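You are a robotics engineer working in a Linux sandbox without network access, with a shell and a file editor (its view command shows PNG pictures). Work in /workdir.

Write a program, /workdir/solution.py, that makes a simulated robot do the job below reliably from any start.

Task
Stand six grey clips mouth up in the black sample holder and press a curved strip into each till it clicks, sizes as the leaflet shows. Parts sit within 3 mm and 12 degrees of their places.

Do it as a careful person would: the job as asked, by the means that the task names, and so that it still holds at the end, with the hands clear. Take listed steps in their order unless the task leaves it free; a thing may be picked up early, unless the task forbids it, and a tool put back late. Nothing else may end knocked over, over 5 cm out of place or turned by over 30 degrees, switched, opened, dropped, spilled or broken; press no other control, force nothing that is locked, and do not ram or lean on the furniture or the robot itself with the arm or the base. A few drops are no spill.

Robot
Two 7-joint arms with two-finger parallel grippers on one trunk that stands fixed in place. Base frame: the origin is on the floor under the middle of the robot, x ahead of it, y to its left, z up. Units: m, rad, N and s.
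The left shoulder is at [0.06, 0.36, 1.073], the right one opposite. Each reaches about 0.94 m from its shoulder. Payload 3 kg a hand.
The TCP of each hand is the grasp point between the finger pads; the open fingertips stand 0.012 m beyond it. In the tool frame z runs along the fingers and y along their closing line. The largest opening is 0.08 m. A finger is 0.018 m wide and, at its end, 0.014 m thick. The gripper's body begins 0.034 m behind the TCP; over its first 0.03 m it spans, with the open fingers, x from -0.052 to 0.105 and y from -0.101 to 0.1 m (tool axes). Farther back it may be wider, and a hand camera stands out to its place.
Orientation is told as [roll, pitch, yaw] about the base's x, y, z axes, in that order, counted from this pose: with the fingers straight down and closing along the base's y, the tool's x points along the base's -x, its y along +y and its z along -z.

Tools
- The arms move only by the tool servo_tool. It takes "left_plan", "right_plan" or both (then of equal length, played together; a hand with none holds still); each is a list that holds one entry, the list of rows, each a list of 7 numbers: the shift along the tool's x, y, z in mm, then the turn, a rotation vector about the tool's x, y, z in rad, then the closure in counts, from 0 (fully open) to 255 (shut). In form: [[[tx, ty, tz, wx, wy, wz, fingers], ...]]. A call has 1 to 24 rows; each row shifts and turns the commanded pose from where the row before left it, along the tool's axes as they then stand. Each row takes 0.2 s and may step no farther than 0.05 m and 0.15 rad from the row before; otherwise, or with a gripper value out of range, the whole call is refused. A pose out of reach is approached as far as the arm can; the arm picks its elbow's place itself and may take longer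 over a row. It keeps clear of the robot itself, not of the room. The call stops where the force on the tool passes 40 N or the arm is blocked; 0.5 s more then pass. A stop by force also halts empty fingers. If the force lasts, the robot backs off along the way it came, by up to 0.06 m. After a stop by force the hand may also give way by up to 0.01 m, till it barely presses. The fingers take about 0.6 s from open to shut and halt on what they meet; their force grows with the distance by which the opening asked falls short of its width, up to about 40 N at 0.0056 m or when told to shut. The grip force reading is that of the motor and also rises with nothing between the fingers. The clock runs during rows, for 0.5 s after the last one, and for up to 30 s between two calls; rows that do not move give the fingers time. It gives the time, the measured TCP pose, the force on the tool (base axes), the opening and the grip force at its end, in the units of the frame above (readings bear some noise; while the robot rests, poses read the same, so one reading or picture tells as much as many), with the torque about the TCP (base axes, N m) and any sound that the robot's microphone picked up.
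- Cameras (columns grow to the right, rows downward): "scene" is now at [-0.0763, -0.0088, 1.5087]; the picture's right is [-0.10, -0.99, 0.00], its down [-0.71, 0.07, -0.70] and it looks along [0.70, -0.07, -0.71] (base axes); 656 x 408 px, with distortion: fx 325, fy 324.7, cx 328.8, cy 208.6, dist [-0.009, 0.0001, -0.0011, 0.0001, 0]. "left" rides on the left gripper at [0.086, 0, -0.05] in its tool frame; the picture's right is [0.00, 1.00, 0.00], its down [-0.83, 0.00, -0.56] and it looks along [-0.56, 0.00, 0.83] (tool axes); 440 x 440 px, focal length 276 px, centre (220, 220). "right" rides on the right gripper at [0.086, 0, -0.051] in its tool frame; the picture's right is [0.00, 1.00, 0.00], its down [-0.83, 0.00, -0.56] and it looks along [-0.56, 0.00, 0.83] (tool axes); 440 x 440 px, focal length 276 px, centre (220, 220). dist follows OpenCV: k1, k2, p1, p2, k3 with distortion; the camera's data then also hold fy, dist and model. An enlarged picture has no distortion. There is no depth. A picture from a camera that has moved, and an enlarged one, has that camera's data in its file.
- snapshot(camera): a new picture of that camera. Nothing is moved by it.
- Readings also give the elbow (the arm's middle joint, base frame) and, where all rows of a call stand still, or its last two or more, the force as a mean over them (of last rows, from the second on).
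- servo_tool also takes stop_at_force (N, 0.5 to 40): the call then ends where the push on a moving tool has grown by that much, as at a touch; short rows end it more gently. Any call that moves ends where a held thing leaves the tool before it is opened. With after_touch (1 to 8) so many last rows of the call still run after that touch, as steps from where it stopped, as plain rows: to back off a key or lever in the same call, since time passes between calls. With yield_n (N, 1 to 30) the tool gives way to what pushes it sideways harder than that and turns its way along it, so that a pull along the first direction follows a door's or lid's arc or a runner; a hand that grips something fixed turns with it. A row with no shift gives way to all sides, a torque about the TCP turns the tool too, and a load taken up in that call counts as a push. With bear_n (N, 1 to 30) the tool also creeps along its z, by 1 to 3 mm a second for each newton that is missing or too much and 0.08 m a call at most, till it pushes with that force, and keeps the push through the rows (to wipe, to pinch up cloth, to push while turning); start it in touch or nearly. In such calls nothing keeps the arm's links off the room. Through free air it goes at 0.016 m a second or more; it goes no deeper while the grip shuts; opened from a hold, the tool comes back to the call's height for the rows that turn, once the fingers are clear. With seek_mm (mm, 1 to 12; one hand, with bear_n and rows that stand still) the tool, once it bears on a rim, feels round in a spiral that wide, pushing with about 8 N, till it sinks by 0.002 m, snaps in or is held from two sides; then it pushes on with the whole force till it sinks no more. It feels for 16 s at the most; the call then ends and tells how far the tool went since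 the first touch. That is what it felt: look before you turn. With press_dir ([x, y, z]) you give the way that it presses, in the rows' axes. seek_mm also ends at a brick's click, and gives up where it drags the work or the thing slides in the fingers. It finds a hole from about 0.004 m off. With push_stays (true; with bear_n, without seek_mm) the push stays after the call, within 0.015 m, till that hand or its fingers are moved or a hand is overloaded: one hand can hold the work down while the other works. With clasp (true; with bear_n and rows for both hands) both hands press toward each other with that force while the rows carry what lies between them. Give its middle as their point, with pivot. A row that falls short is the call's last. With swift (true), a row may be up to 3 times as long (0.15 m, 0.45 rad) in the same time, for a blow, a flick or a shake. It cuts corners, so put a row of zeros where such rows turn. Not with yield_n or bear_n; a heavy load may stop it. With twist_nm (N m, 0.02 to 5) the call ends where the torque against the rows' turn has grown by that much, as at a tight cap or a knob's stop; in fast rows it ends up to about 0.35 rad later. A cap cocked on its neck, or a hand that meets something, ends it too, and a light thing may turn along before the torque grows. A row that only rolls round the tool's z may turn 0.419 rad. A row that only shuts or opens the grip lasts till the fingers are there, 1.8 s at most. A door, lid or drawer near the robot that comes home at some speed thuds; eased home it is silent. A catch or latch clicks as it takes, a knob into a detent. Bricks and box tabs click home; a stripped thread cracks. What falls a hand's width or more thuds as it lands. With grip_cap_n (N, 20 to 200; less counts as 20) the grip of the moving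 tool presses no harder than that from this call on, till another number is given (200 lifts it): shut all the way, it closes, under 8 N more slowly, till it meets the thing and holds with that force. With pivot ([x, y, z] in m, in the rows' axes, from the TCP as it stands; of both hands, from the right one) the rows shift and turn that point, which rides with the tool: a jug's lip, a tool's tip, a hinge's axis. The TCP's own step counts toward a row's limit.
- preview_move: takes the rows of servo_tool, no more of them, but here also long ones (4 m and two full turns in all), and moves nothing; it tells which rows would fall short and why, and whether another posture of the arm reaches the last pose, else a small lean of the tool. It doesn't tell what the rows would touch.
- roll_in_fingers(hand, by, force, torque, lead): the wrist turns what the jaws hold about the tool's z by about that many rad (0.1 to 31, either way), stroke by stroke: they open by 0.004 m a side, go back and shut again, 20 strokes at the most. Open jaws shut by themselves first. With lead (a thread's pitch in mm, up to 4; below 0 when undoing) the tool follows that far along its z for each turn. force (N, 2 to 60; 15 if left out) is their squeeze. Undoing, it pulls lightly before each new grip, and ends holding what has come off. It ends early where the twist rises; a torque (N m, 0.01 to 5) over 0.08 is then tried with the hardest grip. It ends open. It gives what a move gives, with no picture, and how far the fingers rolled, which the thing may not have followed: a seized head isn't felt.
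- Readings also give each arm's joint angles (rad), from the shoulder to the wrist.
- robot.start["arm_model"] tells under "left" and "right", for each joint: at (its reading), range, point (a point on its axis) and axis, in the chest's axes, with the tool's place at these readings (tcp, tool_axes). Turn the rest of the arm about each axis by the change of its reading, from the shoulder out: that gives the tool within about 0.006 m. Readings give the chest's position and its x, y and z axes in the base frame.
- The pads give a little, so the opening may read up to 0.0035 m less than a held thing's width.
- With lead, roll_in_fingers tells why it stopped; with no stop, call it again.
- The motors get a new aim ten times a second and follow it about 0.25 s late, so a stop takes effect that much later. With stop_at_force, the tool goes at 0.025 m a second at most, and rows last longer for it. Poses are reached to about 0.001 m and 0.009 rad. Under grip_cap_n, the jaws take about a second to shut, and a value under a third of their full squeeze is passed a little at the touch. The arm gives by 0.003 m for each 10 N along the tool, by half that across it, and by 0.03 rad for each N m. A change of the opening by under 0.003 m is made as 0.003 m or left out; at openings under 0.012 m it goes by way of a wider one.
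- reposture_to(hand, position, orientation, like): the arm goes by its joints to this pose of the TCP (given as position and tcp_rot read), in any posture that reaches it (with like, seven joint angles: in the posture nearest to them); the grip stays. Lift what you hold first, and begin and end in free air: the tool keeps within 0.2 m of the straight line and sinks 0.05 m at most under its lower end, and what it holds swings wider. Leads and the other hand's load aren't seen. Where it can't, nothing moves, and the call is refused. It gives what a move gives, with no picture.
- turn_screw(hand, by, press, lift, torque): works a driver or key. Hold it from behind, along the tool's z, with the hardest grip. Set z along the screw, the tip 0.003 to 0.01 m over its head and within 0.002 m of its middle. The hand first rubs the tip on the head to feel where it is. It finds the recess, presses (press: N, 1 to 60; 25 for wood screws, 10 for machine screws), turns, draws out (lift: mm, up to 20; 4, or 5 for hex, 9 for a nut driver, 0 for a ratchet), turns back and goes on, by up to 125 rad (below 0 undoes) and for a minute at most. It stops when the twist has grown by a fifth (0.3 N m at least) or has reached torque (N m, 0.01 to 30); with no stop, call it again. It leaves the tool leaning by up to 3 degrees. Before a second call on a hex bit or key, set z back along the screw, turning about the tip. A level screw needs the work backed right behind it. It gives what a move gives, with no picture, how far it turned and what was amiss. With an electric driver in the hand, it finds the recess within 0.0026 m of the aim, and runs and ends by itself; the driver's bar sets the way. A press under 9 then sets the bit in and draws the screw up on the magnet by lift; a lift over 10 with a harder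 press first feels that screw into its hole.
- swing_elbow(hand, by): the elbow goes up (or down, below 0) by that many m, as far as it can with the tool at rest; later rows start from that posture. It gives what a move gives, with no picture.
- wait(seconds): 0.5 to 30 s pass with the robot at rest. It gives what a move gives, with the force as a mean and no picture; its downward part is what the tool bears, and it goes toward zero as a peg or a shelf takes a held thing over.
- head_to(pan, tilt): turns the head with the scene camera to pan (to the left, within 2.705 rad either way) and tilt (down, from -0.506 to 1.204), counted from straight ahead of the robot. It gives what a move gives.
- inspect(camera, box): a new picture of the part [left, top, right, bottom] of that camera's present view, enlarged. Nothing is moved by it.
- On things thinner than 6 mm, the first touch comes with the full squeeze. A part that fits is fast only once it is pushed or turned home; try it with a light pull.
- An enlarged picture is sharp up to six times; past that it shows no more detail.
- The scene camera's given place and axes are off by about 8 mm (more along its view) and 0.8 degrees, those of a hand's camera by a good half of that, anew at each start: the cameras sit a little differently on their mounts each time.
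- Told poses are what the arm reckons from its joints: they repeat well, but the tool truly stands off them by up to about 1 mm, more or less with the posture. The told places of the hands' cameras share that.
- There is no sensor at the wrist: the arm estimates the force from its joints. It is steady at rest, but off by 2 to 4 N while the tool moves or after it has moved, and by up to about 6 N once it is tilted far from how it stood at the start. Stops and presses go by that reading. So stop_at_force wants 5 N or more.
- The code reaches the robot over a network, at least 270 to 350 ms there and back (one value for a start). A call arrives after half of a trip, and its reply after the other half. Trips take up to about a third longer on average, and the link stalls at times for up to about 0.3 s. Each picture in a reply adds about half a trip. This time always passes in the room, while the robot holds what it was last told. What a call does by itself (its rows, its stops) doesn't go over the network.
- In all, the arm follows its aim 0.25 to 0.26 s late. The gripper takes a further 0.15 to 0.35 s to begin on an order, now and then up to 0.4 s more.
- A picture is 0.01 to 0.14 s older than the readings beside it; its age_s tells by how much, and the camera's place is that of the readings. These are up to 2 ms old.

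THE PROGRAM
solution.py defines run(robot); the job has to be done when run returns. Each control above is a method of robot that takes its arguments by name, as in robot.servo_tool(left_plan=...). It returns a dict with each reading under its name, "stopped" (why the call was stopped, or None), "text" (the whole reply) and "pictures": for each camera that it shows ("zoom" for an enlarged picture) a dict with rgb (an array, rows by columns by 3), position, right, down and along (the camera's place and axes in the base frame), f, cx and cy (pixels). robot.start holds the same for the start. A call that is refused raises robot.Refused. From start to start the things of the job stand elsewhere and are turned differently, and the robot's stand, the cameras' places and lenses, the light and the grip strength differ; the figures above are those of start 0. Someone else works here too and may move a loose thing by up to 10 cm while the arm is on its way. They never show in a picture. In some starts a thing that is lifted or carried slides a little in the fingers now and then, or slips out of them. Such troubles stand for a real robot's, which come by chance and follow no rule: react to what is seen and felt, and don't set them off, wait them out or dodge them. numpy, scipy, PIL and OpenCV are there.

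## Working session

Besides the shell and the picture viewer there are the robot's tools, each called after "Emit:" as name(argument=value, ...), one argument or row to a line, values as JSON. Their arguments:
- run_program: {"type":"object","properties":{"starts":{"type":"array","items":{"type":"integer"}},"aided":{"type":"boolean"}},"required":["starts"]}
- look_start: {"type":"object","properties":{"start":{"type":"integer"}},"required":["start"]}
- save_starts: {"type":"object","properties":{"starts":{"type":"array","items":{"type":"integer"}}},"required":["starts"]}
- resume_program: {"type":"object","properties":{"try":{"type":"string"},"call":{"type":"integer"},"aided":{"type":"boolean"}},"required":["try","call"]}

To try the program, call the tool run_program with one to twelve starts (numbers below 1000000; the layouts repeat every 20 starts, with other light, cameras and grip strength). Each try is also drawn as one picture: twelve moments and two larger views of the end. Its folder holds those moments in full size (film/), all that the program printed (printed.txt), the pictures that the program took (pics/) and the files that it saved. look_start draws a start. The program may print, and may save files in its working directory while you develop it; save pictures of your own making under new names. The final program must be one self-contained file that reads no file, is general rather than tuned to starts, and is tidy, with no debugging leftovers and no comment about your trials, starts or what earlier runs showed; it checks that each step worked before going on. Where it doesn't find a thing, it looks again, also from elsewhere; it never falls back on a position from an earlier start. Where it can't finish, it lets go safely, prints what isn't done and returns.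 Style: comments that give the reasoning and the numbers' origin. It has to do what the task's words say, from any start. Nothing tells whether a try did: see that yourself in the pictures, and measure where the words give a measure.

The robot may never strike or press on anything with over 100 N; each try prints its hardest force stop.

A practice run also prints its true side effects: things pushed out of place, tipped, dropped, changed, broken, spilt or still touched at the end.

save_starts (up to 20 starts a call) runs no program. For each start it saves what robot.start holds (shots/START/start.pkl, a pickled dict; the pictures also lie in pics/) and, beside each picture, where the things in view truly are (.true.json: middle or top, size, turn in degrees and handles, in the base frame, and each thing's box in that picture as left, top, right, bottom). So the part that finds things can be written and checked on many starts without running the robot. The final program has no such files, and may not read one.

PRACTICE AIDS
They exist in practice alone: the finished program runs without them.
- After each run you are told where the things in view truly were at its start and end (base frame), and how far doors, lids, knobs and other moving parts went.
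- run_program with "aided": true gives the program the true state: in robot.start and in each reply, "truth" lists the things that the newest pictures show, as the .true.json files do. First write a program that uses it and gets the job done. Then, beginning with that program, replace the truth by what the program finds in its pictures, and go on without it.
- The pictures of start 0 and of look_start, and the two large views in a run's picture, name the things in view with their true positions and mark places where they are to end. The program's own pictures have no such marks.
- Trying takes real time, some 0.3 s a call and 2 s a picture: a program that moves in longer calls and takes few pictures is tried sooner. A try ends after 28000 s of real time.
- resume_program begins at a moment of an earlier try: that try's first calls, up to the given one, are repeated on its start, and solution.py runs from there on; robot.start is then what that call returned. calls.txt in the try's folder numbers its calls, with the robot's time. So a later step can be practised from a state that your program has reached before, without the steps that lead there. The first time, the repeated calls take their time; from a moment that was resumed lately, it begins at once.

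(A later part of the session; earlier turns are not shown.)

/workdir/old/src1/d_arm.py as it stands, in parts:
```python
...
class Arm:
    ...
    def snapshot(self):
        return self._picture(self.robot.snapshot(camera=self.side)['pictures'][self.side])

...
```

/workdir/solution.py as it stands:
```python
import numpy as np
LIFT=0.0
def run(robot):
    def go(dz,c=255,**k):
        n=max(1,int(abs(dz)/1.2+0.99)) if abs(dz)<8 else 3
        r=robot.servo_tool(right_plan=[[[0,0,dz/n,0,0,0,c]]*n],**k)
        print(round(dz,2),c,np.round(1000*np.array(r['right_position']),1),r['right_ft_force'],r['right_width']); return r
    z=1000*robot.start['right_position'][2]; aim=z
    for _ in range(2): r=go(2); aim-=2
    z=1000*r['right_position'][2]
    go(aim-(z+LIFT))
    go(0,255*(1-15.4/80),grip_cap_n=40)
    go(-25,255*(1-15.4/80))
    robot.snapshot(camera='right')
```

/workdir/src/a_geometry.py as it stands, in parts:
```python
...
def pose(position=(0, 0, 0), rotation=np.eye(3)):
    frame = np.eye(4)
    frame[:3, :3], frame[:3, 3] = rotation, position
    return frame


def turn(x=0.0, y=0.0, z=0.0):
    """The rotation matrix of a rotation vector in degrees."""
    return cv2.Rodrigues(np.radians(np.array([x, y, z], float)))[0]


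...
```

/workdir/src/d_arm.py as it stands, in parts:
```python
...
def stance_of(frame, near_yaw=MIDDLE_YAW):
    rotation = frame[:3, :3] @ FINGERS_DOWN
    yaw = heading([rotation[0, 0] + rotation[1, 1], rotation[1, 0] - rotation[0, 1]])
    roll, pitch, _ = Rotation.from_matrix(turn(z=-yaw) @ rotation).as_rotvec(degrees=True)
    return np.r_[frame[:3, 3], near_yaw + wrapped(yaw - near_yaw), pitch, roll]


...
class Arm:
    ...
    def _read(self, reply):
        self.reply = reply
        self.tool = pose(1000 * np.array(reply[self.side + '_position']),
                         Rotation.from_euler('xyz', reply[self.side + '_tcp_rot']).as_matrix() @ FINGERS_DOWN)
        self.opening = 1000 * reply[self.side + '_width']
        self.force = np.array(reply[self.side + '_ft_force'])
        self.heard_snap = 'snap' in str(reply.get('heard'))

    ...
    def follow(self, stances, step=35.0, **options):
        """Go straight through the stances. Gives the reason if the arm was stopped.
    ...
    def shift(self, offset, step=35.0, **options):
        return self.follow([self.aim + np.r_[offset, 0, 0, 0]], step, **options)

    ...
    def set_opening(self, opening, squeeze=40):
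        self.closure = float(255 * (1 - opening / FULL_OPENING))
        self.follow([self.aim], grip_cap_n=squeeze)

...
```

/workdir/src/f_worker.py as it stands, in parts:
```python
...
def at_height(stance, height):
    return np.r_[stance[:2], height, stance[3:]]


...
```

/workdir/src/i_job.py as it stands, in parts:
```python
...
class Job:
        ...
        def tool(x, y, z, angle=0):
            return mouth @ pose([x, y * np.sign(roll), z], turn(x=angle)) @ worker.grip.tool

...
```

```bash
cd /workdir; cat > /tmp/x.py <<'EOF'

class A2(Arm):
    def __init__(self, robot):
        self.robot, self.side = robot, 'right'; self._read(robot.start); self.aim = stance_of(self.tool); self.closure = 255.0
def run(robot):
    np.set_printoptions(suppress=True,precision=1,linewidth=200)
    a=A2(robot); rng=np.random.default_rng(1)
    for _ in range(2): a.shift(-2*UP,step=1.2)
    home0=a.tool.copy(); a.follow([stance_of(home0)]); a.set_opening(15.4)
    def strip(y):
        T=robot.snapshot(camera='right')['truth']; T=T['things'] if isinstance(T,dict) else T
        s=[t for t in T if 'medium' in str(t.get('name',t)) and abs(1000*t['middle'][1]-y)<8]
        return np.array(s[0]['middle'])*1000 if s else None
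    for dy,plan in ((0,[-1.5]*24+[0.3]*12+[0.8]*12+[1.3]*12+[1.8]*12+[2.3]*12),(36,[0.8]*12+[1.3]*12+[1.8]*12+[2.3]*12)):
        home=pose([0,dy,0])@home0; foot=np.array([610,home[1,3],748.0])
        lean=pose(foot)@pose(rotation=turn(y=9))@pose(-foot)@home
        a.go(at_height(a.aim,830)); a.go(at_height(stance_of(lean),830)); line=[]
        for lift in plan:
            a.go(stance_of(lean),step=8); a.set_opening(0)
            dx=rng.uniform(-1,1); ddy=rng.uniform(-.5,.5)
            a.follow([stance_of(pose([dx,ddy,-2])@home)],step=1.5)
            z=a.tool[2,3]
            a.follow([at_height(a.aim,z+lift)]); up=a.tool[2,3]-z; F=a.force
            a.set_opening(15.4); s=strip(home[1,3])
            print(dy,lift,'dx %.1f up %.1f'%(dx,up),F,s)
            if s is None or s[2]<760: break
    a.go(at_height(a.aim,850))
EOF
cat src/[a-z]_*.py /tmp/x.py > solution.py
```

```text
(no output)
```

Emit:
resume_program(
  try="062_start127",
  call=433,
  aided=true,
)

```text
start 127: the program crashed; ended at 614 s after 12 calls; force stops 0; side effects: none; picture: runs/066_start127/film.png
truly, at the start (base frame, m): upright grey clip middle [0.653, -0.1, 0.747], turned -78.0 degrees; upright grey clip middle [0.61, -0.017, 0.747], turned 109.0 degrees; upright grey clip middle [0.55, -0.056, 0.747], turned 74.0 degrees; upright grey clip middle [0.644, -0.361, 0.747], turned -179.0 degrees; upright grey clip middle [0.665, -0.173, 0.747], turned -155.0 degrees; upright grey clip middle [0.655, -0.265, 0.747], turned 34.0 degrees; short sample strip middle [0.712, -0.254, 0.762], turned -90.0 degrees; short sample strip middle [0.712, -0.146, 0.762], turned -90.0 degrees; medium sample strip middle [0.717, -0.29, 0.765], turned -90.0 degrees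; medium sample strip middle [0.717, -0.182, 0.765], turned -90.0 degrees; long sample strip middle [0.725, -0.11, 0.768], turned -90.0 degrees; long sample strip middle [0.725, -0.218, 0.768], turned -90.0 degrees; white sample box lid flap middle [0.495, 0.06, 0.741], turned to 0.0 degrees (shut 90.0, open 0.0); white sample box left lid wing middle [0.61, 0.153, 0.741], turned to 0.0 degrees (shut 90.0, open 0.0); white sample box lid middle [0.495, 0.156, 0.741], turned to 0.0 degrees (shut 90.0, open 0.0); yellow packet middle [0.7, 0.152, 0.75], turned -85.0 degrees
truly, at the end (base frame, m): upright grey clip middle [0.61, -0.254, 0.755], turned -90.0 degrees; upright grey clip middle [0.611, -0.217, 0.755], turned -90.0 degrees; upright grey clip middle [0.61, -0.29, 0.755], turned -90.0 degrees; upright grey clip middle [0.61, -0.145, 0.755], turned -90.0 degrees; upright grey clip middle [0.611, -0.181, 0.755], turned -90.0 degrees; short sample strip middle [0.617, -0.145, 0.766], turned -90.0 degrees; medium sample strip middle [0.625, -0.217, 0.768], turned -90.0 degrees; medium sample strip middle [0.625, -0.181, 0.768], turned -90.0 degrees; long sample strip middle [0.725, -0.11, 0.768], turned -90.0 degrees; long sample strip middle [0.725, -0.218, 0.768], turned -90.0 degrees; leaflet middle [0.844, -0.23, 0.873], turned -90.0 degrees; white sample box lid flap middle [0.495, 0.06, 0.741], turned to 0.0 degrees (shut 90.0, open 0.0); white sample box right front ear middle [0.369, 0.469, 0.741], turned to -0.0 degrees (shut 90.0, open 0.0); white sample box right side middle [0.369, 0.362, 0.741], turned to 0.0 degrees (shut 90.0, open 0.0); white sample box front wall middle [0.495, 0.468, 0.741], turned to -0.0 degrees (shut 90.0, open 0.0); white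 sample box middle [0.495, 0.362, 0.741], turned -180.0 degrees
truly, parts that move: white sample box lid flap turns from 90 (shut) to 0 (open) degrees: 0 at the start, 0 to 0 on the way, 0 at the end; white sample box left lid wing turns from 90 (shut) to 0 (open) degrees: 0 at the start, 0 to 0 on the way, 0 at the end; white sample box lid turns from 90 (shut) to 0 (open) degrees: 0 at the start, 0 to 0 on the way, 0 at the end; white sample box right front ear turns from 90 (shut) to 0 (open) degrees: -0 at the start, -0 to -0 on the way, -0 at the end; white sample box right side turns from 90 (shut) to 0 (open) degrees: 0 at the start, 0 to 0 on the way, 0 at the end; white sample box front wall turns from 90 (shut) to 0 (open) degrees: -0 at the start, -0 to -0 on the way, -0 at the end
Traceback (most recent call last):
  File "solution.py", line 1874, in run
    a.set_opening(15.4); s=strip(home[1,3])
                           ~~~~~^^^^^^^^^^^
  File "solution.py", line 1862, in strip
    s=[t for t in T if 'medium' in str(t.get('name',t)) and abs(1000*t['middle'][1]-y)<8]
                                                                     ~^^^^^^^^^^
KeyError: 'middle'
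```

```bash
cd /workdir; f=$(ls shots/*/pics/*scene.true.json shots/*/*.true.json 2>/dev/null | head -1); python3 -c "
import json,sys
T=json.load(open('$f')); T=T['things'] if isinstance(T,dict) else T
print([t for t in T if 'medium' in str(t)][:1])"
```

```text
[{'name': 'medium sample strip', 'centre': [0.817, -0.29, 0.765], 'size': [0.007, 0.024, 0.04], 'yaw': -90.0, 'tilt': 3, 'foot_top_z': [0.745, 0.786], 'box': [378, 170, 381, 181]}]
```

```bash
cd /workdir; sed -i "s/t\['middle'\]/t['centre']/; s/np.array(s\[0\]\['middle'\])\*1000/np.r_[np.array(s[0]['centre'])*1000,s[0].get('tilt',0)]/" /tmp/x.py; cat src/[a-z]_*.py /tmp/x.py > solution.py
```

```text
(no output)
```

Emit:
resume_program(
  try="062_start127",
  call=433,
  aided=true,
)

```text
start 127: the program ran to its end; ended at 1163 s after 436 calls; force stops 0; side effects: none; picture: runs/067_start127/film.png
truly, at the start (base frame, m): upright grey clip middle [0.653, -0.1, 0.747], turned -78.0 degrees; upright grey clip middle [0.61, -0.017, 0.747], turned 109.0 degrees; upright grey clip middle [0.55, -0.056, 0.747], turned 74.0 degrees; upright grey clip middle [0.644, -0.361, 0.747], turned -179.0 degrees; upright grey clip middle [0.665, -0.173, 0.747], turned -155.0 degrees; upright grey clip middle [0.655, -0.265, 0.747], turned 34.0 degrees; short sample strip middle [0.712, -0.254, 0.762], turned -90.0 degrees; short sample strip middle [0.712, -0.146, 0.762], turned -90.0 degrees; medium sample strip middle [0.717, -0.29, 0.765], turned -90.0 degrees; medium sample strip middle [0.717, -0.182, 0.765], turned -90.0 degrees; long sample strip middle [0.725, -0.11, 0.768], turned -90.0 degrees; long sample strip middle [0.725, -0.218, 0.768], turned -90.0 degrees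; white sample box lid flap middle [0.495, 0.06, 0.741], turned to 0.0 degrees (shut 90.0, open 0.0); white sample box left lid wing middle [0.61, 0.153, 0.741], turned to 0.0 degrees (shut 90.0, open 0.0); white sample box lid middle [0.495, 0.156, 0.741], turned to 0.0 degrees (shut 90.0, open 0.0); yellow packet middle [0.7, 0.152, 0.75], turned -85.0 degrees
truly, at the end (base frame, m): upright grey clip middle [0.61, -0.11, 0.755], turned -90.0 degrees; upright grey clip middle [0.61, -0.254, 0.755], turned -90.0 degrees; upright grey clip middle [0.597, -0.218, 0.753], turned -72.0 degrees; upright grey clip middle [0.61, -0.29, 0.755], turned -90.0 degrees; upright grey clip middle [0.61, -0.145, 0.755], turned -90.0 degrees; upright grey clip middle [0.616, -0.183, 0.757], turned -110.0 degrees; short sample strip middle [0.617, -0.145, 0.766], turned -90.0 degrees; short sample strip middle [0.616, -0.11, 0.766], turned -90.0 degrees; medium sample strip middle [0.58, -0.223, 0.757], turned -72.0 degrees; medium sample strip middle [0.632, -0.188, 0.748], turned -110.0 degrees; long sample strip middle [0.725, -0.11, 0.768], turned -90.0 degrees; long sample strip middle [0.725, -0.218, 0.768], turned -90.0 degrees; leaflet middle [0.844, -0.23, 0.873], turned -90.0 degrees; white sample box lid flap middle [0.495, 0.06, 0.741], turned to 0.0 degrees (shut 90.0, open 0.0); white sample box right front ear middle [0.369, 0.469, 0.741], turned to -0.0 degrees (shut 90.0, open 0.0); white sample box right side middle [0.369, 0.362, 0.741], turned to 0.0 degrees (shut 90.0, open 0.0)
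truly, parts that move: white sample box lid flap turns from 90 (shut) to 0 (open) degrees: 0 at the start, 0 to 0 on the way, 0 at the end; white sample box left lid wing turns from 90 (shut) to 0 (open) degrees: 0 at the start, 0 to 0 on the way, 0 at the end; white sample box lid turns from 90 (shut) to 0 (open) degrees: 0 at the start, 0 to 0 on the way, 0 at the end; white sample box right front ear turns from 90 (shut) to 0 (open) degrees: -0 at the start, -0 to -0 on the way, -0 at the end; white sample box right side turns from 90 (shut) to 0 (open) degrees: 0 at the start, 0 to 0 on the way, 0 at the end; white sample box front wall turns from 90 (shut) to 0 (open) degrees: -0 at the start, -0 to -0 on the way, -0 at the end
768.   10.]
0 0.3 dx 0.7 up 0.1 [ 1.2 -0.5 -1. ] [ 625. -217.  768.   10.]
0 0.3 dx -0.6 up 0.1 [ 4.3 -1.  -2.8] [ 625. -217.  768.   10.]
0 0.3 dx 0.6 up 0.1 [-0.3 -1.3 -1. ] [ 625. -217.  768.   10.]
0 0.3 dx -0.7 up 0.1 [ 6.6 -1.6 -4.2] [ 625. -217.  768.   10.]
0 0.8 dx 0.8 up 0.1 [ 1.5 -0.3 -1.6] [ 625. -218.  768.   10.]
0 0.8 dx 0.2 up 0.4 [ 2.1 -0.9 -0.4] [ 625. -218.  768.   10.]
0 0.8 dx 0.3 up 0.4 [ 1.7 -2.7 -2.1] [ 625. -218.  768.   10.]
0 0.8 dx 0.7 up 0.4 [ 3.3 -1.9 -2.1] [ 625. -218.  768.   10.]
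0 0.8 dx 0.3 up 0.0 [ 2.3  0.  -0.8] [ 625. -217.  768.   10.]
0 0.8 dx 0.5 up 0.6 [ 0.9  0.2 -0.6] [ 625. -217.  768.   10.]
0 0.8 dx 0.7 up 0.1 [ 0.4  1.8 -2. ] [ 625. -217.  768.   10.]
0 0.8 dx 0.7 up 0.7 [ 1.8 -0.6 -4.2] [ 625. -217.  768.   10.]
0 0.8 dx -0.2 up 0.5 [ 3.5 -0.9 -0.6] [ 625. -218.  768.   10.]
0 0.8 dx 0.4 up 0.6 [ 1.4 -0.1 -2. ] [ 625. -218.  768.   10.]
0 0.8 dx -0.2 up 0.5 [ 3.7 -1.9 -2.7] [ 625. -218.  768.   10.]
0 0.8 dx -0.5 up 0.8 [ 2.8 -0.1 -3.3] [ 625. -218.  768.   10.]
0 1.3 dx -0.8 up 0.4 [ 4.6 -2.5 -1.9] [ 625. -217.  768.   10.]
0 1.3 dx -0.2 up 0.2 [ 1.9 -3.6 -2.9] [ 625. -217.  768.   10.]
0 1.3 dx 0.3 up 0.5 [ 3.7 -1.5 -2.8] [ 625. -218.  768.   10.]
0 1.3 dx 0.7 up 0.4 [ 1.8 -3.6 -3.6] [ 625. -218.  768.   10.]
0 1.3 dx 0.6 up 0.3 [ 2.1 -5.1 -1.7] [ 625. -218.  768.   10.]
0 1.3 dx 0.1 up 1.3 [ 3.2 -0.2 -1.9] [ 625. -217.  768.   10.]
0 1.3 dx 1.0 up 0.9 [ 2.3  1.4 -2.1] [ 580. -223.  757.  116.]
36 0.8 dx -0.5 up 0.9 [ 3.9 -1.6 -2.3] [ 625. -181.  768.   10.]
36 0.8 dx -0.5 up 0.7 [ 3.8 -2.2 -1.5] [ 625. -182.  768.   10.]
36 0.8 dx 0.4 up 0.5 [-0.7 -0.5 -4.2] [ 625. -182.  768.   10.]
36 0.8 dx -0.2 up 0.9 [ 4.8 -1.7 -1.3] [ 625. -182.  768.   10.]
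36 0.8 dx 0.3 up 0.0 [ 0.5  1.1 -1.5] [ 625. -182.  768.   10.]
36 0.8 dx 0.2 up 0.2 [ 1.3 -0.1 -0.9] [ 625. -182.  768.   10.]
36 0.8 dx 0.5 up 0.1 [ 4.3  2.4 -2.4] [ 625. -182.  768.   10.]
36 0.8 dx -0.1 up 0.2 [ 0.8 -0.1 -1.5] [ 625. -182.  768.   10.]
36 0.8 dx -0.8 up 0.1 [ 3.9  1.2 -1.7] [ 625. -182.  768.   10.]
36 0.8 dx -0.4 up 0.1 [ 1.4  0.6 -1. ] [ 625. -182.  768.   10.]
36 0.8 dx -0.4 up 0.0 [ 2.5  0.3 -1.5] [ 625. -182.  768.   10.]
36 0.8 dx 0.9 up 0.1 [ 3.2 -0.8 -2.7] [ 625. -182.  768.   10.]
36 1.3 dx 0.6 up 0.7 [-0.1  0.  -1.3] [ 625. -182.  768.   10.]
36 1.3 dx 0.2 up 0.6 [ 0.5 -0.2 -3.3] [ 625. -182.  768.   10.]
36 1.3 dx 0.4 up 0.7 [ 0.   0.2 -3.1] [ 626. -179.  769.   17.]
36 1.3 dx -0.8 up 0.2 [ 2.4  0.  -3.1] [ 632. -188.  748.   79.]
```

```bash
cd /workdir; head -38 runs/067_start127/printed.txt
```

```text
0 -1.5 dx 0.0 up 0.0 [-0.4 -1.7  3. ] [ 625. -217.  768.   10.]
0 -1.5 dx -0.7 up 0.0 [ 1.4 -1.6  3.6] [ 625. -217.  768.   10.]
0 -1.5 dx -0.4 up 0.0 [-0.5  0.   2.4] [ 625. -217.  768.   10.]
0 -1.5 dx 0.7 up 0.0 [ 0.9 -1.9  2.5] [ 625. -217.  768.   10.]
0 -1.5 dx 0.1 up 0.0 [0.8 0.3 2.4] [ 625. -218.  768.   10.]
0 -1.5 dx 0.5 up 0.0 [ 1.5 -0.9  0.3] [ 622. -217.  769.    1.]
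0 -1.5 dx -0.3 up 0.0 [ 2.4 -0.1  0.8] [ 625. -218.  768.   10.]
0 -1.5 dx -0.4 up -0.1 [ 3.3 -0.2  0.5] [ 625. -218.  768.   10.]
0 -1.5 dx -0.7 up 0.0 [ 2.3 -0.9  0.6] [ 625. -218.  768.   10.]
0 -1.5 dx -0.6 up -0.1 [ 3.1 -1.2  1.9] [ 625. -218.  768.   10.]
0 -1.5 dx 0.5 up 0.0 [ 0.4 -1.6  3. ] [ 625. -218.  768.   10.]
0 -1.5 dx -0.0 up 0.0 [ 1.2 -0.2  2.1] [ 625. -217.  768.   10.]
0 -1.5 dx 0.9 up -0.1 [0.2 0.4 2.1] [ 625. -217.  768.   10.]
0 -1.5 dx 0.1 up 0.0 [ 0.6 -1.5  2.7] [ 625. -218.  768.   10.]
0 -1.5 dx -0.7 up 0.0 [5.6 0.3 0.9] [ 625. -217.  768.   10.]
0 -1.5 dx 0.0 up 0.0 [ 0.8 -0.1  3.5] [ 625. -217.  768.   10.]
0 -1.5 dx 0.2 up 0.0 [ 0.2 -0.3  2.9] [ 625. -217.  768.   10.]
0 -1.5 dx 0.2 up 0.0 [ 1.8 -3.5  0.5] [ 625. -217.  768.   10.]
0 -1.5 dx -0.9 up 0.0 [ 4.4 -0.7  2.8] [ 625. -217.  768.   10.]
0 -1.5 dx -0.1 up 0.0 [ 0.9 -1.8  2.6] [ 625. -217.  768.   10.]
0 -1.5 dx 0.3 up -0.1 [-2.2 -3.4  2.1] [ 625. -217.  768.   10.]
0 -1.5 dx 0.2 up -0.1 [ 0.9 -0.5  2.5] [ 625. -217.  768.   10.]
0 -1.5 dx 0.7 up -0.1 [1.  0.4 2.2] [ 625. -218.  768.   10.]
0 -1.5 dx 0.0 up 0.0 [3.4 0.4 1.3] [ 625. -217.  768.   10.]
0 0.3 dx -0.7 up 0.1 [ 4.6  0.3 -2.3] [ 625. -218.  768.   10.]
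0 0.3 dx 0.4 up 0.0 [ 1.6 -1.3 -3.1] [ 622. -217.  769.    2.]
0 0.3 dx -0.6 up 0.3 [ 6.2  0.8 -0.8] [ 625. -217.  768.   10.]
0 0.3 dx -0.6 up 0.0 [ 3.1  0.2 -0.4] [ 625. -217.  768.   10.]
0 0.3 dx 0.7 up 0.1 [ 0.1  0.3 -1.6] [ 625. -217.  768.   10.]
0 0.3 dx 0.8 up 0.1 [ 1.7 -0.5 -0.6] [ 625. -218.  768.   10.]
0 0.3 dx -0.5 up 0.1 [ 1.6  0.3 -1.1] [ 625. -218.  768.   10.]
0 0.3 dx 0.3 up 0.0 [-0.5 -4.3 -0.1] [ 625. -217.  768.   10.]
0 0.3 dx 0.7 up 0.1 [ 1.2 -0.5 -1. ] [ 625. -217.  768.   10.]
0 0.3 dx -0.6 up 0.1 [ 4.3 -1.  -2.8] [ 625. -217.  768.   10.]
0 0.3 dx 0.6 up 0.1 [-0.3 -1.3 -1. ] [ 625. -217.  768.   10.]
0 0.3 dx -0.7 up 0.1 [ 6.6 -1.6 -4.2] [ 625. -217.  768.   10.]
0 0.8 dx 0.8 up 0.1 [ 1.5 -0.3 -1.6] [ 625. -218.  768.   10.]
0 0.8 dx 0.2 up 0.4 [ 2.1 -0.9 -0.4] [ 625. -218.  768.   10.]
```

```bash
cd /workdir; cat src/g_survey.py; sed -n 1,110p src/e_bench.py
```

```text
# ---------------------------------------------------------------------------
# Finding the parts
# ---------------------------------------------------------------------------

RACK_LEAN = 3.0  # degrees that a strip leans in its slot, the way it bends


def grey_patches(bench, pictures):
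    """Points where the pictures show the parts' bluish grey, the largest patches first.

    In log(green / red) the parts lie about 0.05 above the holder and racks, the mat 0.45 above, its border
    0.45 below. Thin seams between those colours are too narrow to count. The holder's flanks mirror the mat
    in the parts' tint, but are darker than its top.
    """
    holder, top = placed(bench.holder, HOLDER.solid), placed(bench.holder, boxes((-23, 17, -114, 114, -0.1, 0)))
    logs = [np.log(cv2.GaussianBlur(picture.rgb, (0, 0), 1.5) + 4) for picture in pictures]
    colours = [np.dstack([log[..., 0], log[..., 1] - log[..., 0]]) for log in logs]
    black = np.median(np.vstack([colour[picture.covered_by(top)] for colour, picture in zip(colours, pictures)]), 0)
    patches = []
    for picture, colour in zip(pictures, colours):
        light, tint = (colour - black).transpose(2, 0, 1)
        points = picture.on_plane(np.indices(tint.shape)[::-1].transpose(1, 2, 0), bench.height + 5)
        pixel_size = np.linalg.norm(points[len(points) // 2, -1] - points[len(points) // 2, 0]) / tint.shape[1]
        least = np.where(picture.covered_by(grown(bench.fixtures, 1.5)), 0.022, -0.2)
        flank = picture.covered_by(grown(holder, 1.5)) & ~picture.covered_by(top) & (light < 0.1)
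        known = np.vstack([grown(solid_of(bench.parts), 2.5), grown(picture.blockers, 2)])
        mask = (tint > least) & (tint < 0.3) & bench.covers(points, 8) & ~flank & ~picture.covered_by(known)
        for blob in blobs(opened(mask, 2 * int(1.3 / pixel_size) + 1)):
            if (area := len(blob) * pixel_size ** 2) > 14:  # a quarter of a clip's smallest side
                patches.append((area, points[blob[:, 1], blob[:, 0]].mean(0)))
    return [point for _, point in sorted(patches, key=lambda patch: -patch[0])]


def settled(bench, part):
    """Take the fit's noise (up to 4 degrees and 3 mm) out of a part's pose: it rests on the table or the holder."""
    up = part.frame[:3, :3] @ part.rest[1]
    if up[2] > np.cos(np.radians(4)):
        part.frame = turned(part.frame, part.shape.middle, np.degrees(np.cross(up, UP)) @ part.frame[:3, :3])
    for height in (bench.height, bench.height + HOLDER_HEIGHT):
        if -3.5 < part.bottom - height < 2.5:
            part.frame = raised(part.frame, height - part.bottom)
    return part


def plausible(bench, match):
    """Whether enough of a part is seen, in a place where it can be.

    In two close pictures even a short strip gathers twice the evidence asked here. A part rests on something between
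    the table and the sockets' tops, and a clip that stands in a socket still has over half of its edges outside.
    """
    part = Part(match.shape, match.frame)
    return (match.evidence > 45 and match.support > FOUND
            and -3 < part.bottom - bench.height < 25 and clearance(part.solid, bench.obstacles()) < 5
            and inside(apply(match.frame, match.shape.points), bench.things()).mean() < 0.6)


def match_parts(bench, shapes, pictures, spot, leaning):
    """Try the shapes at the spot in steps of 15 degrees, on their rests or leaning in any way.

    Then the best match's doubles are tried, for as long as that gains more than a fit's scatter.
    """
    heights, angles = np.linspace(-1, 1, 180), np.arange(180) * np.pi * (3 - np.sqrt(5))  # an even net on a ball
    net = np.c_[np.sqrt(1 - heights ** 2)[:, None] * np.c_[np.cos(angles), np.sin(angles)], heights]
    views, matches = [lenient(picture, shrink=3) for picture in pictures], []
    for shape in shapes:
        poses = [resting(shape, up, np.zeros(3)) for up in (net if leaning else [up for _, up in shape.rests])]
        guesses = [pose(spot, turn(z=yaw)) @ each for yaw in range(0, 360, 15) for each in poses]
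        guesses = search(shape, guesses, views, 11 + 0.4 * shape.radius, shrink=3)[:16 if leaning else 8]
        found = recognise(shape, guesses, pictures, 2, slack=8, tries=len(guesses))
        beaten = -np.inf
        while (best := max(found, key=lambda match: match.evidence)).evidence > beaten + 5:
            beaten, guesses = best.evidence, [best.frame @ double for double in shape.doubles]
            found += recognise(shape, guesses, pictures, 0.4 * shape.radius, slack=8, tries=len(guesses))
        matches += found
    return [match for match in matches if plausible(bench, match)]


def examine(worker, point, shapes):
    """Look at a point from more and more sides till one part in one pose clearly fits best. Gives it, or None.

    A clip's sides differ by a few ribs only, which are worth an evidence of about 30.
    """
    bench, pictures, part = worker.bench, [], None
    on_fixture = inside(point[None], grown(bench.fixtures, 6))[0]
    spot = np.r_[point[:2], bench.height + HOLDER_HEIGHT * on_fixture]
    reach = max(shape.radius for shape in shapes)
    for yaw in (0, 70, -50, 130, 35):
        if not worker.view(spot + 5 * UP, yaw):
            continue
        pictures.append(worker.arm.close_up(spot + 5 * UP, 1.3 * reach + 12, bench.things()))
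        pictures[-1].known = grown(solid_of(bench.parts), 1.5)  # or a neighbour with more edges would be found again
        if len(pictures) < 2:
            continue
        matches = match_parts(bench, shapes, pictures, spot, leaning=False)
        if not any(match.support > SURE for match in matches):
            matches += match_parts(bench, shapes, pictures, spot, leaning=True)
        if not matches:
            if len(pictures) > 2:
                return None
            continue
        best = max(matches, key=lambda match: match.evidence)
        part = settled(bench, Part(best.shape, best.frame))
        spot = np.r_[part.middle[:2], part.bottom]
        rivals = [match for match in matches
                  if match.shape is not best.shape or angle_between(match.frame, best.frame) > 30]
        if best.support > SURE and all(match.evidence < best.evidence - 30 for match in rivals):
            break
    return part


def read_row(worker, row, feet, slack, yaws=(0, -35)):
    """Which strip, if any, stands at each of these frames along the rack or the holder, seen from two sides.

    One that has toppled can pass for another size, but then its foot is found farther off than the 4 mm of error.
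    """
    bench, views = worker.bench, []
    blockers = bench.things([part for part in bench.parts if part.shape is not CLIP])
    for yaw in yaws:
        worker.travel(worker.arm.aimed_at(apply(row, [15, 0, 25]), 260, bench.yaw + yaw, 0))
        views.append([worker.arm.close_up(apply(foot, [14, 0, 24]), 38, blockers) for foot in feet])
    matches = [max((match for shape in STRIPS for match in recognise(shape, [foot], pictures, 5, slack)),
                   key=lambda match: match.evidence) for foot, pictures in zip(feet, zip(*views))]
    return [match.shape if match.support > FOUND and distance_between(match.frame, foot) < 8 else None
            for match, foot in zip(matches, feet)]


def read_rack(worker):
    """Tell the size of the strip in each slot of the rack that isn't known."""
    bench = worker.bench
    slots = [bench.strip_rack @ pose([0, y, 0], turn(y=RACK_LEAN)) for y in ROW]
    slots = [slot for slot in slots if all(distance_between(part.frame, slot) > 8 for part in bench.parts)]
    for slot, shape in zip(slots, read_row(worker, bench.strip_rack, slots, slack=2)):
        if shape in missing(bench, STRIPS):
            bench.parts.append(Part(shape, slot, slot))


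def missing(bench, shapes):
    """Those of the shapes of which not all parts are known."""
    counts = collections.Counter(part.shape for part in bench.parts)
    return [shape for shape in shapes if counts[shape] < (6 if shape is CLIP else 2)]


def survey(worker):
    """Find the parts that are not yet known, looking from up to three places.

    The table is taken in eight enlarged tiles. The largest grey patches are examined first, so once three of them
    have held nothing, another place is a better hope than the smaller ones.
    """
    bench, arm = worker.bench, worker.arm
    (front, right), (back, left) = bench.limits
    if missing(bench, STRIPS):
        read_rack(worker)
    for side, yaw in ((0, 0), (50, -25), (-50, 25)):
        if not missing(bench, SHAPES):
            return
        middle = bench.spot((front + back) / 2 + 40, (left + right) / 2 + side)
        if not worker.get_to(arm.aimed_at(middle, 410, bench.yaw + yaw, 15)):
            continue
        tiles = [arm.close_up(bench.spot(x, y), 95)
                 for x in (front + 70, back - 70) for y in np.linspace(right + 75, left - 75, 4)]
        points, count = grey_patches(bench, tiles), len(bench.parts)
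        for kind in ([CLIP], STRIPS):
            duds = []
            for point in points:
                if not missing(bench, kind) or len(duds) == 3:
                    break
                just_found = inside(point[None], grown(solid_of(bench.parts[count:]), 9))[0]
                if just_found or any(np.linalg.norm(point - dud) < 9 for dud in duds):
                    continue
                part = examine(worker, point, missing(bench, kind))
                if part and all(np.linalg.norm(part.middle - other.middle) > 4 for other in bench.parts):
                    bench.parts.append(part)
                else:
                    duds.append(point)


# ---------------------------------------------------------------------------
# The bench: where the mat, the holder and the racks are
# ---------------------------------------------------------------------------

USUAL_TABLE_HEIGHT = 750.0        # only to aim the first look; the holder's size then gives the true height
MAT_BORDER = 45.0                 # from the blue mat to the table's edge
STRIP_SEAT = 1.0                  # height of a strip's end in its clip after the click
LEVEL = [3, 3, 3, 0.02, 0.02, 2]  # the spread of a thing that stands flat on the table


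class Part:
    """A clip or a strip and where it is."""

    def __init__(self, shape, frame, slot=None):
        self.shape, self.frame = shape, frame
        self.slot = slot    # the frame in the rack that a strip comes from
        self.socket = None  # where it has been fitted

    @property
    def middle(self):
        return apply(self.frame, self.shape.middle)

    @property
    def solid(self):
        return placed(self.frame, self.shape.hull)

    @property
    def bottom(self):
        return corners(self.solid)[..., 2].min()

    @property
    def rest(self):
        """The nearest of its shape's rests."""
        return max(self.shape.rests, key=lambda rest: self.frame[2, :3] @ rest[1])


def solid_of(parts):
    return np.vstack([NOTHING, *[part.solid for part in parts]])


class Bench:
    """The fixed things, and the loose parts that are known. limits are the table's corners in the holder's frame."""

    def __init__(self, holder, clip_rack, strip_rack, limits):
        self.holder, self.strip_rack, self.limits = holder, strip_rack, limits
        self.parts = []
        self.height, self.yaw = holder[2, 3] - HOLDER_HEIGHT, heading(holder[:3, 0])
        self.fixtures = np.vstack([placed(holder, HOLDER.hull), placed(clip_rack, CLIP_RACK.hull),
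                                   placed(strip_rack, STRIP_RACK.hull)])
        (front, right), (back, left), top = *limits, -HOLDER_HEIGHT
        # The leaflet leans back by 30 degrees. The table on the left bears flat things. The one on the right is
        # 80 mm higher, with an ink pad at its edge and a lamp and bins farther off, which count as a wall.
        # The top lies 1 mm low to let the pads work close to it.
        leaflet = placed(pose([back - 3, 0, top], turn(y=30)), boxes((0, 100, -900, 900, 0, 400)))
        self.side_table = placed(holder, boxes((front - 600, front + 80, right - 600, right - 10, top - 60, top + 95)))
        self.room = np.vstack([self.side_table, placed(holder, np.vstack([leaflet, boxes(
            (front, back + 300, right, left, top - 60, top - 1),
            (front - 250, back, left + 5, left + 40, top - 60, top - 1),
            (front - 250, back, left + 40, left + 600, top - 60, top + 12),
            (front - 250, back, right - 400, right - 100, top - 60, top + 300))]))])

    def things(self, without=()):
        return np.vstack([self.fixtures, solid_of(part for part in self.parts if part not in without)])

    def eaves(self):
        """The room under the fitted strips. What rises from there would pull them out of the holder."""
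        return np.vstack([NOTHING, *[placed(self.goal(part.shape, part.socket), part.shape.eaves)
                                     for part in self.fitted_strips()]])

    def obstacles(self, without=()):
        return np.vstack([self.room, self.things(without), self.eaves()])

    def forearm_gap(self, tool):
        return clearance(placed(tool, FOREARM), self.side_table)

    def spot(self, x, y):
        """The point on the table at these coordinates of the holder."""
        return apply(self.holder, [x, y, -HOLDER_HEIGHT])

    def covers(self, points, margin):
        local = apply(inverse(self.holder), points)[..., :2]
        return ((local > self.limits[0] + margin) & (local < self.limits[1] - margin)).all(-1)

    def socket(self, index):
        return self.holder @ pose([0, ROW[index], 0])

    def goal(self, shape, index):
        """Where the leaflet wants a part: the clip's slots face the labels and the strip bends away from them."""
        return self.socket(index) @ (pose(rotation=turn(z=-90)) if shape is CLIP else pose(STRIP_SEAT * UP))

    def fitted(self, index, clip):
        """The clip, or else the strip, that has been fitted at this socket."""
        return next((part for part in self.parts if part.socket == index and (part.shape is CLIP) == clip), None)

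    def fitted_strips(self):
        return [part for part in self.parts if part.shape is not CLIP and part.socket is not None]

    def loose(self, shape):
        return [part for part in self.parts if part.shape is shape and part.socket is None]


def blue(picture):
    """The mat's hue is about 97 of 180; the margins allow for the cameras' colour casts."""
    hsv = cv2.cvtColor(picture.rgb.astype(np.uint8), cv2.COLOR_RGB2HSV)
    return opened(cv2.inRange(hsv, (85, 70, 50), (110, 255, 255)), 3)


def mat_pixels(picture):
    return next(iter(blobs(blue(picture))), np.zeros((0, 2), int))
```

```bash
cd /workdir; cat src/h_plan.py
```

```text
# ---------------------------------------------------------------------------
# Choosing grips and places
# ---------------------------------------------------------------------------

# A part is tipped by a quarter turn about the closing line: gripped with the camera 44 degrees up, it is
# set down with the camera 46 degrees down. The camera then hangs below the fingertips, beyond the table's edge.
TIPPING_PITCH = -46
OFF_TABLE = 0.8  # how far the fingertips stay over the table: a lying clip is only 4.4 mm high
NUDGE = 14.0     # how far a part is pushed out of a corner: a finger's thickness
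MOST_LEAN = 48   # degrees from the vertical at which the hand's connector meets the table
PAD_CORNERS = np.array([(-9, 0, 9), (-6, 0, 12), (6, 0, 12), (9, 0, 9)])  # 18 mm wide, with chamfers of 3 mm
PAD_SHIFTS = np.array([(x, 0, z) for x in np.arange(-12, 12.1, 1.0) for z in np.arange(-12, 12.1, 0.75)])


def grips_for(part, up, pinch, side, pitch, free_foot, anchor=None):
    """(cost, grip) for the pads' possible places on the part, if the tool is to have this pitch once up points up.

    A grip needs 12 square mm on each pad. It is the cheaper the more contact it has, the nearer it is to the
    anchor and the more upright the hand is.
    """
    across = side * pinch.line
    rotation = np.column_stack([np.cross(across, up), across, up]) @ turn(y=pitch) @ FINGERS_DOWN
    rises = part.frame[2, :3] @ rotation
    if abs(across @ up) > 0.1 or abs(rises[1]) > 0.4 or -rises[2] < np.cos(np.radians(MOST_LEAN)):
        return []
    origins = (pinch.touch.mean(0) if anchor is None else anchor) + (PAD_SHIFTS - [0, 0, 6]) @ rotation.T
    x, _, z = ((pinch.touch - origins[:, None]) @ rotation).transpose(2, 0, 1)
    on_pad = (abs(x) < 9) & (z > -5) & (z < 12) & (abs(x) + z < 18)
    contact = on_pad.sum(1) * (on_pad & (z < 12 - pinch.depth)).any(1)
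    pads, body = origins[:, None] + PAD_CORNERS @ rotation.T, corners(part.shape.hull)
    bare_now, bare_then = ((pads @ way).min(1) - (body @ way).min() for way in (part.frame[2, :3], up))
    costs = 0.3 * np.linalg.norm(PAD_SHIFTS, axis=1) + 200 / np.maximum(contact, 1) + 0.08 * abs(pitch)
    return [(costs[index] + 6 * pinch.depth, Grip(pinch, pose(origins[index], rotation)))
            for index in np.nonzero((contact >= 12) & (bare_now >= 1) & (bare_then >= free_foot))[0]]


def fitting_grips(part):
    """Grips with which the part can go straight to its goal, the camera facing it as the leaflet does."""
    shape = part.shape
    return [option for pitch in (0, -8, 8, -16, 16, -24, 24)
            for option in grips_for(part, UP, shape.pinches[0], 1, pitch, shape.free_foot, shape.grip_point)]


def tipping_grips(part):
    """(side up, grips) for each rest that is one tip nearer to the goal."""
    return [(up, [option for pinch in part.shape.pinches for side in (1, -1)
                  for option in grips_for(part, up, pinch, side, TIPPING_PITCH, OFF_TABLE - part.shape.fall)])
            for tips, up in part.shape.rests if tips == part.rest[0] - 1]


def carrying_grips(part):
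    return [option for pinch in part.shape.pinches for side in (1, -1) for pitch in (0, -15, 15, 30)
            for option in grips_for(part, part.rest[1], pinch, side, pitch, OFF_TABLE)]


def sliding_grips(part, things):
    """Carrying grips off to one side. They get a part whose one end lies too deep between two sockets for a pad."""
    options = [(cost + abs(slide), grip._replace(slide=slide))
               for cost, grip in carrying_grips(part) for slide in (-6, -4, -2, 2, 4, 6)]
    return [(cost, grip) for cost, grip in options
            if clearance(placed(part.frame @ grip.landing @ inverse(grip.tool), part.shape.hull), things) > -1.5]


def onward_grips(part):
    return fitting_grips(part) or [option for _, options in tipping_grips(part) for option in options]


def strokes(part, angle):
    """(cost, start, end) of pushes with this heading. Low ones through the middle with an upright hand are best.

    The shut fingertips are 18 by 29 mm. They start 4 mm short of the first point of the part in their track.
    A track that misses the middle mostly spins the part.
    """
    way, side, _ = turn(z=angle).T
    points = apply(part.frame, part.shape.points) - part.middle
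    for across, offset in itertools.product(range(0, 360, 90), range(-30, 31, 3)):
        length, width = (14.5, 9) if across % 180 else (9, 14.5)
        if len(met := points[abs(points @ side - offset) < width - 2]):
            tip = part.middle + offset * side + ((met @ way).min() - length - 4) * way
            yaw = MIDDLE_YAW + wrapped(angle + across - MIDDLE_YAW)
            for rise, pitch in itertools.product((2.5, 5, 7.5), (0, 12, 24, 36)):
                pads = apply(tool_frame([0, 0, 0, yaw, pitch, 0]), PAD_CORNERS)
                start = np.r_[(tip - pads.mean(0))[:2], part.bottom + rise - pads[:, 2].min(), yaw, pitch, 0]
                cost = 0.2 * abs(offset) + 2 * max(abs(offset) - width, 0) + 0.3 * rise + 0.1 * pitch + 0.01 * abs(yaw)
                yield cost, start, start + np.r_[(4 + NUDGE) * way, 0, 0, 0]


class Planner:
    """Finds the next move of a part: to its goal, onto another side, or to where there is room for either."""

    def __init__(self, arm, bench):
        self.arm, self.bench = arm, bench

    def reaches(self, *tools):
        stances = [stance_of(tool) for tool in tools]
        over = self.bench.height + 130
        return min(map(self.bench.forearm_gap, tools)) > LEAST_GAP and self.arm.reaches(
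            [waypoint for stance in stances for waypoint in (at_height(stance, over), stance, at_height(stance, over))])

    def free_grips(self, part, options, slack, goal=None):
        """The grips that have room at the part and at its goal and that the arm reaches, cheapest first."""
        obstacles, unreachable = self.bench.obstacles([part]), []
        queue = [(cost, index, False) for index, (cost, _) in enumerate(options)]
        heapq.heapify(queue)
        while queue:
            cost, index, judged = heapq.heappop(queue)
            grip = options[index][1]
            frames = [part.frame] if goal is None else [part.frame, goal]
            if not judged:
                gap = min(room_for(frame, grip, obstacles, slack * (frame is part.frame)) for frame in frames)
                if gap > LEAST_GAP:
                    heapq.heappush(queue, (cost + 3 * (2.5 - gap), index, True))
            elif not any(np.allclose(grip.tool[:3, :3], rotation) for rotation in unreachable):
                unreachable.append(grip.tool[:3, :3])  # one grip of each direction is enough
                if self.reaches(*[frame @ grip.tool for frame in frames]):
                    yield grip

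    def place_for(self, part, grip, up, next_grips=None):
        """A free place to rest the part with this side up, with room for the best of the next_grips of it there.

        Places near the part, a bounce (90 mm) from the table's open edges and with little turning of the wrist are
        preferred. They keep 40 mm from the edges and a finger's thickness from other things. Where the arm doesn't
        reach, the neighbours are passed over too.
        """
        bench, shape = self.bench, part.shape
        obstacles, things = bench.obstacles([part]), bench.things([part])
        model = Part(shape, resting(shape, up, np.zeros(3)))
        fall = max(OFF_TABLE - apply(model.frame @ grip.tool, PAD_CORNERS)[:, 2].min(), 0)
        grips = [Grip(grip.pinch, pose(fall * up) @ grip.tool)]
        if next_grips:
            grips += [each for _, each in sorted(next_grips(model), key=lambda option: option[0])[:1]]
        yaws = [stance_of(model.frame @ each.tool)[3] for each in grips]
        low, high = bench.limits + [[40], [-40]]
        options = []
        for x, y, yaw in itertools.product(*map(np.arange, low, high, (25, 25)), range(-90, 181, 30)):
            spot, angle = bench.spot(x, y), bench.yaw + yaw - yaws[0]
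            swing = abs(yaw) + abs(wrapped(yaws[-1] + angle))
            brink = max(90 - min([x, y] - bench.limits[0]), 0)
            options.append((np.linalg.norm(spot - part.middle) + 1.5 * swing + 2 * brink, x, y, angle))
        refusals = []
        for _, x, y, angle in sorted(options):
            place = pose(bench.spot(x, y), turn(z=angle)) @ model.frame
            if (clearance(placed(place, shape.hull), things, 13) < 12
                    or any(room_for(place, each, obstacles, slack=4) < 1.5 for each in grips)
                    or any(old == angle and np.hypot(x - old_x, y - old_y) < 70 for old_x, old_y, old in refusals)):
                continue
            if self.reaches(*[place @ each.tool for each in grips]):
                return place
            refusals.append((x, y, angle))
        return None

    def nudge_for(self, part):
        """Two stances between which the shut fingertips push the part to where it is easier to grip; or None."""
        bench, options = self.bench, []
        obstacles, grips = bench.obstacles([part]), [grip for _, grip in carrying_grips(part)[::12]]
        for angle in range(0, 360, 30):
            moved = pose(NUDGE * turn(z=angle)[:, 0]) @ part.frame
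            solid = placed(raised(moved, 1), part.shape.hull)
            if bench.covers(apply(moved, part.shape.middle), 30) and clearance(solid, bench.things([part])) > -1:
                room = np.mean([max(room_for(moved, grip, obstacles), -6) for grip in grips] or [0])
                room += clearance(solid, bench.eaves(), LEAST_GAP)
                options += [(cost - 10 * room, start, end) for cost, start, end in strokes(part, angle)]
        for _, start, end in sorted(options, key=lambda option: option[0]):
            way = [at_height(start, start[2] + HOVER), start, end, at_height(end, end[2] + HOVER)]
            first, last = (placed(tool_frame(stance), hand_solid(0)) for stance in (start, end))
            if (clearance(first, part.solid) > LEAST_GAP and clearance(last, part.solid) < -2
                    and all(clearance(placed(tool_frame(stance), hand_solid(0)), obstacles) > LEAST_GAP
                            for stance in subdivided(way, 8, 1)) and self.reaches(tool_frame(start))):
                return start, end
        return None

    def next_move(self, part, goal, slack):
        """(grip, place), where the place may be the goal; or None. slack is extra room round the fingers."""
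        if clearance(part.solid, self.bench.eaves()) < LEAST_GAP:
            return None
        for grip in self.free_grips(part, fitting_grips(part), slack, goal):
            return grip, goal
        tips = [(*tip, then) for then in (onward_grips, carrying_grips, None) for tip in tipping_grips(part)]
        carries = carrying_grips(part), sliding_grips(part, self.bench.things([part]))
        for up, options, next_grips in [*tips, *[(part.rest[1], each, onward_grips) for each in carries]]:
            for grip in itertools.islice(self.free_grips(part, options, slack), 4):
                if (place := self.place_for(part, grip, up, next_grips)) is not None:
                    return grip, place
        return None
```

```bash
cd /workdir; grep -n "\.points\|\.solid\|\.edges(\|\.hull\|\.tangents" src/c_vision.py; grep -n "def in_sight" -A14 src/a_geometry.py; grep -n "^def search" -A26 src/c_vision.py; grep -n "STEPS\|SHAPES\|STRIP_SEAT" src/*.py; cat dev/sub.py; cat dev/x_drop.py | head -40
```

```text
63:        points, tangents = shape.edges(apply(inverse(frame), self.eye))
146:def in_sight(points, eye, solid):
147-    """Which points are seen from the eye past the solid (the slab test). Grazing it by 0.03 mm hides nothing."""
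148-    start = box_coordinates(points, solid).astype(np.float32)
149-    slowness = 1 / (box_coordinates(eye[None], solid).astype(np.float32) - start + np.float32(1e-9))
150-    centre, half = -start * slowness, abs(slowness)
151-    crossed = np.minimum((centre + half).min(0), 1) - np.maximum((centre - half).max(0), 0)
152-    return crossed.max(0, initial=0) * np.linalg.norm(eye - points, axis=1) < 0.03
153-
154-
155-def clearance(one, other, enough=12.0):
156-    """The least gap between two solids, up to enough, by their separating axes; it errs on the low side."""
157-    apart = abs(one[:, None, 0] - other[:, 0]) - abs(one[:, None, 1:]).sum(2) - abs(other[:, 1:]).sum(1)
158-    near, close = np.nonzero(apart.max(2) < enough)
159-    a, b = one[near], other[close]
160-    crossed = np.cross(a[:, 1:, None], b[:, None, 1:]).reshape(-1, 9, 3)
180:def search(shape, frames, pictures, radius, shrink=2):
181-    """Slide each frame's outline over the pictures by up to radius mm. Gives the moved frames, best first.
182-
183-    A frame goes where the pictures' lines of sight meet. With one picture it keeps its height.
184-    """
185-    middles = np.array([apply(frame, shape.middle) for frame in frames])
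186-    scores, pulls = np.zeros(len(frames)), np.zeros((len(frames), 3))
187-    stiffness = np.tile(0.01 * np.outer(UP, UP), (len(frames), 1, 1))
188-    for picture in pictures:
189-        span = int(radius * picture.focal / np.linalg.norm(middles[0] - picture.eye) / shrink) + 1
190-        maps = np.pad(edge_maps(picture, shrink), ((0, 0), (span, span + 1), (span, span + 1)))
191-        windows = np.lib.stride_tricks.sliding_window_view(maps, (2 * span + 1,) * 2, axis=(1, 2))
192-        for index, (frame, middle) in enumerate(zip(frames, middles)):
193-            _, pixels, normals = picture.outline(shape, frame)
194-            column, row = np.round((pixels + 0.5) / shrink - 0.5).astype(int).T
195-            direction = np.round(np.arctan2(normals[:, 1], normals[:, 0]) * 8 / np.pi).astype(int) % 8
196-            matches = windows[direction, row, column].sum(0) / np.sqrt(max(len(pixels), 20))
197-            shift = (np.array(np.unravel_index(np.argmax(matches), matches.shape))[::-1] - span) * shrink
198-            ray = unit(picture.rays(picture.project(middle) + shift))
199-            across = np.eye(3) - np.outer(ray, ray)
200-            scores[index] += matches.max()
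201-            stiffness[index] += across
202-            pulls[index] += across @ (picture.eye - middle)
203-    moves = np.linalg.solve(stiffness, pulls[..., None])[..., 0]
204-    return [pose(moves[index]) @ frames[index] for index in np.argsort(-scores)]
205-
206-
src/b_shapes.py:157:SHAPES = [CLIP, *STRIPS]
src/e_bench.py:7:STRIP_SEAT = 1.0                  # height of a strip's end in its clip after the click
src/e_bench.py:89:        return self.socket(index) @ (pose(rotation=turn(z=-90)) if shape is CLIP else pose(STRIP_SEAT * UP))
src/g_survey.py:154:        if not missing(bench, SHAPES):
src/i_job.py:6:STEPS = [(CLIP, index) for index in range(6)] + [(STRIPS[index // 2], index) for index in range(6)]
src/i_job.py:245:        return [(shape, index) for shape, index in STEPS
def sub(p,*pairs):
    s=open('/workdir/'+p).read()
    for a,b in zip(pairs[::2],pairs[1::2]):
        assert s.count(a)==1,(p,a,s.count(a)); s=s.replace(a,b)
    open('/workdir/'+p,'w').write(s)

# dev only: make the held part fall once per step, at a share of its first way
MAX_SETBACKS,MAX_TIME=14,3000
import random
DROPPED=set()
def _truth_line(robot,kind):
    try:
        for t in truth(robot) or []:
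            if kind in t['name']: say('   truth',{k:(np.round(np.array(v)*1000,1).tolist() if k in('middle','size','top') else v) for k,v in t.items() if k in('name','middle','size','turn','top')})
    except Exception as e: say('no truth',e)
_tr=Worker.travel
def tr(self,goal):
    job=JOB[-1] if JOB else None
    if self.part and job:
        import sys
        shape,index=job.undone()[0]; key=(shape.name.split()[-1],index); who=sys._getframe(1).f_code.co_name
        if DROPS.get(key)=='hover' and key not in DROPPED:
            if who=='hover': DROPS[key]=random.uniform(0.5,1)
            else: return _tr(self,goal)
        if DROPS.get(key)=='keep' and key not in DROPPED:
            if who=='hover': DROPPED.add(key); raise Setback('injected, still held')
            else: return _tr(self,goal)
        if key in DROPS and key not in DROPPED:
            DROPPED.add(key); legs=next(self.routes(goal)); way=subdivided([self.arm.aim,*sum(legs,[])],3,2)
            if isinstance(DROPS[key],tuple):
                x,y,z,yaw,pitch=DROPS[key]; _tr(self,np.r_[self.bench.spot(x,y)+[0,0,z],yaw,pitch,0])
            else: n=max(1,int(DROPS[key]*(len(way)-1))); self.arm.follow(way[1:n+1:4]+[way[n]])
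            say('INJECT drop at',self.held_frame[:3,3]-self.bench.holder[:3,3])
            self.arm.set_opening(self.grip.pinch.width+4); self.arm.set_opening(0)
            raise Setback('injected')
    return _tr(self,goal)
Worker.travel=tr
```

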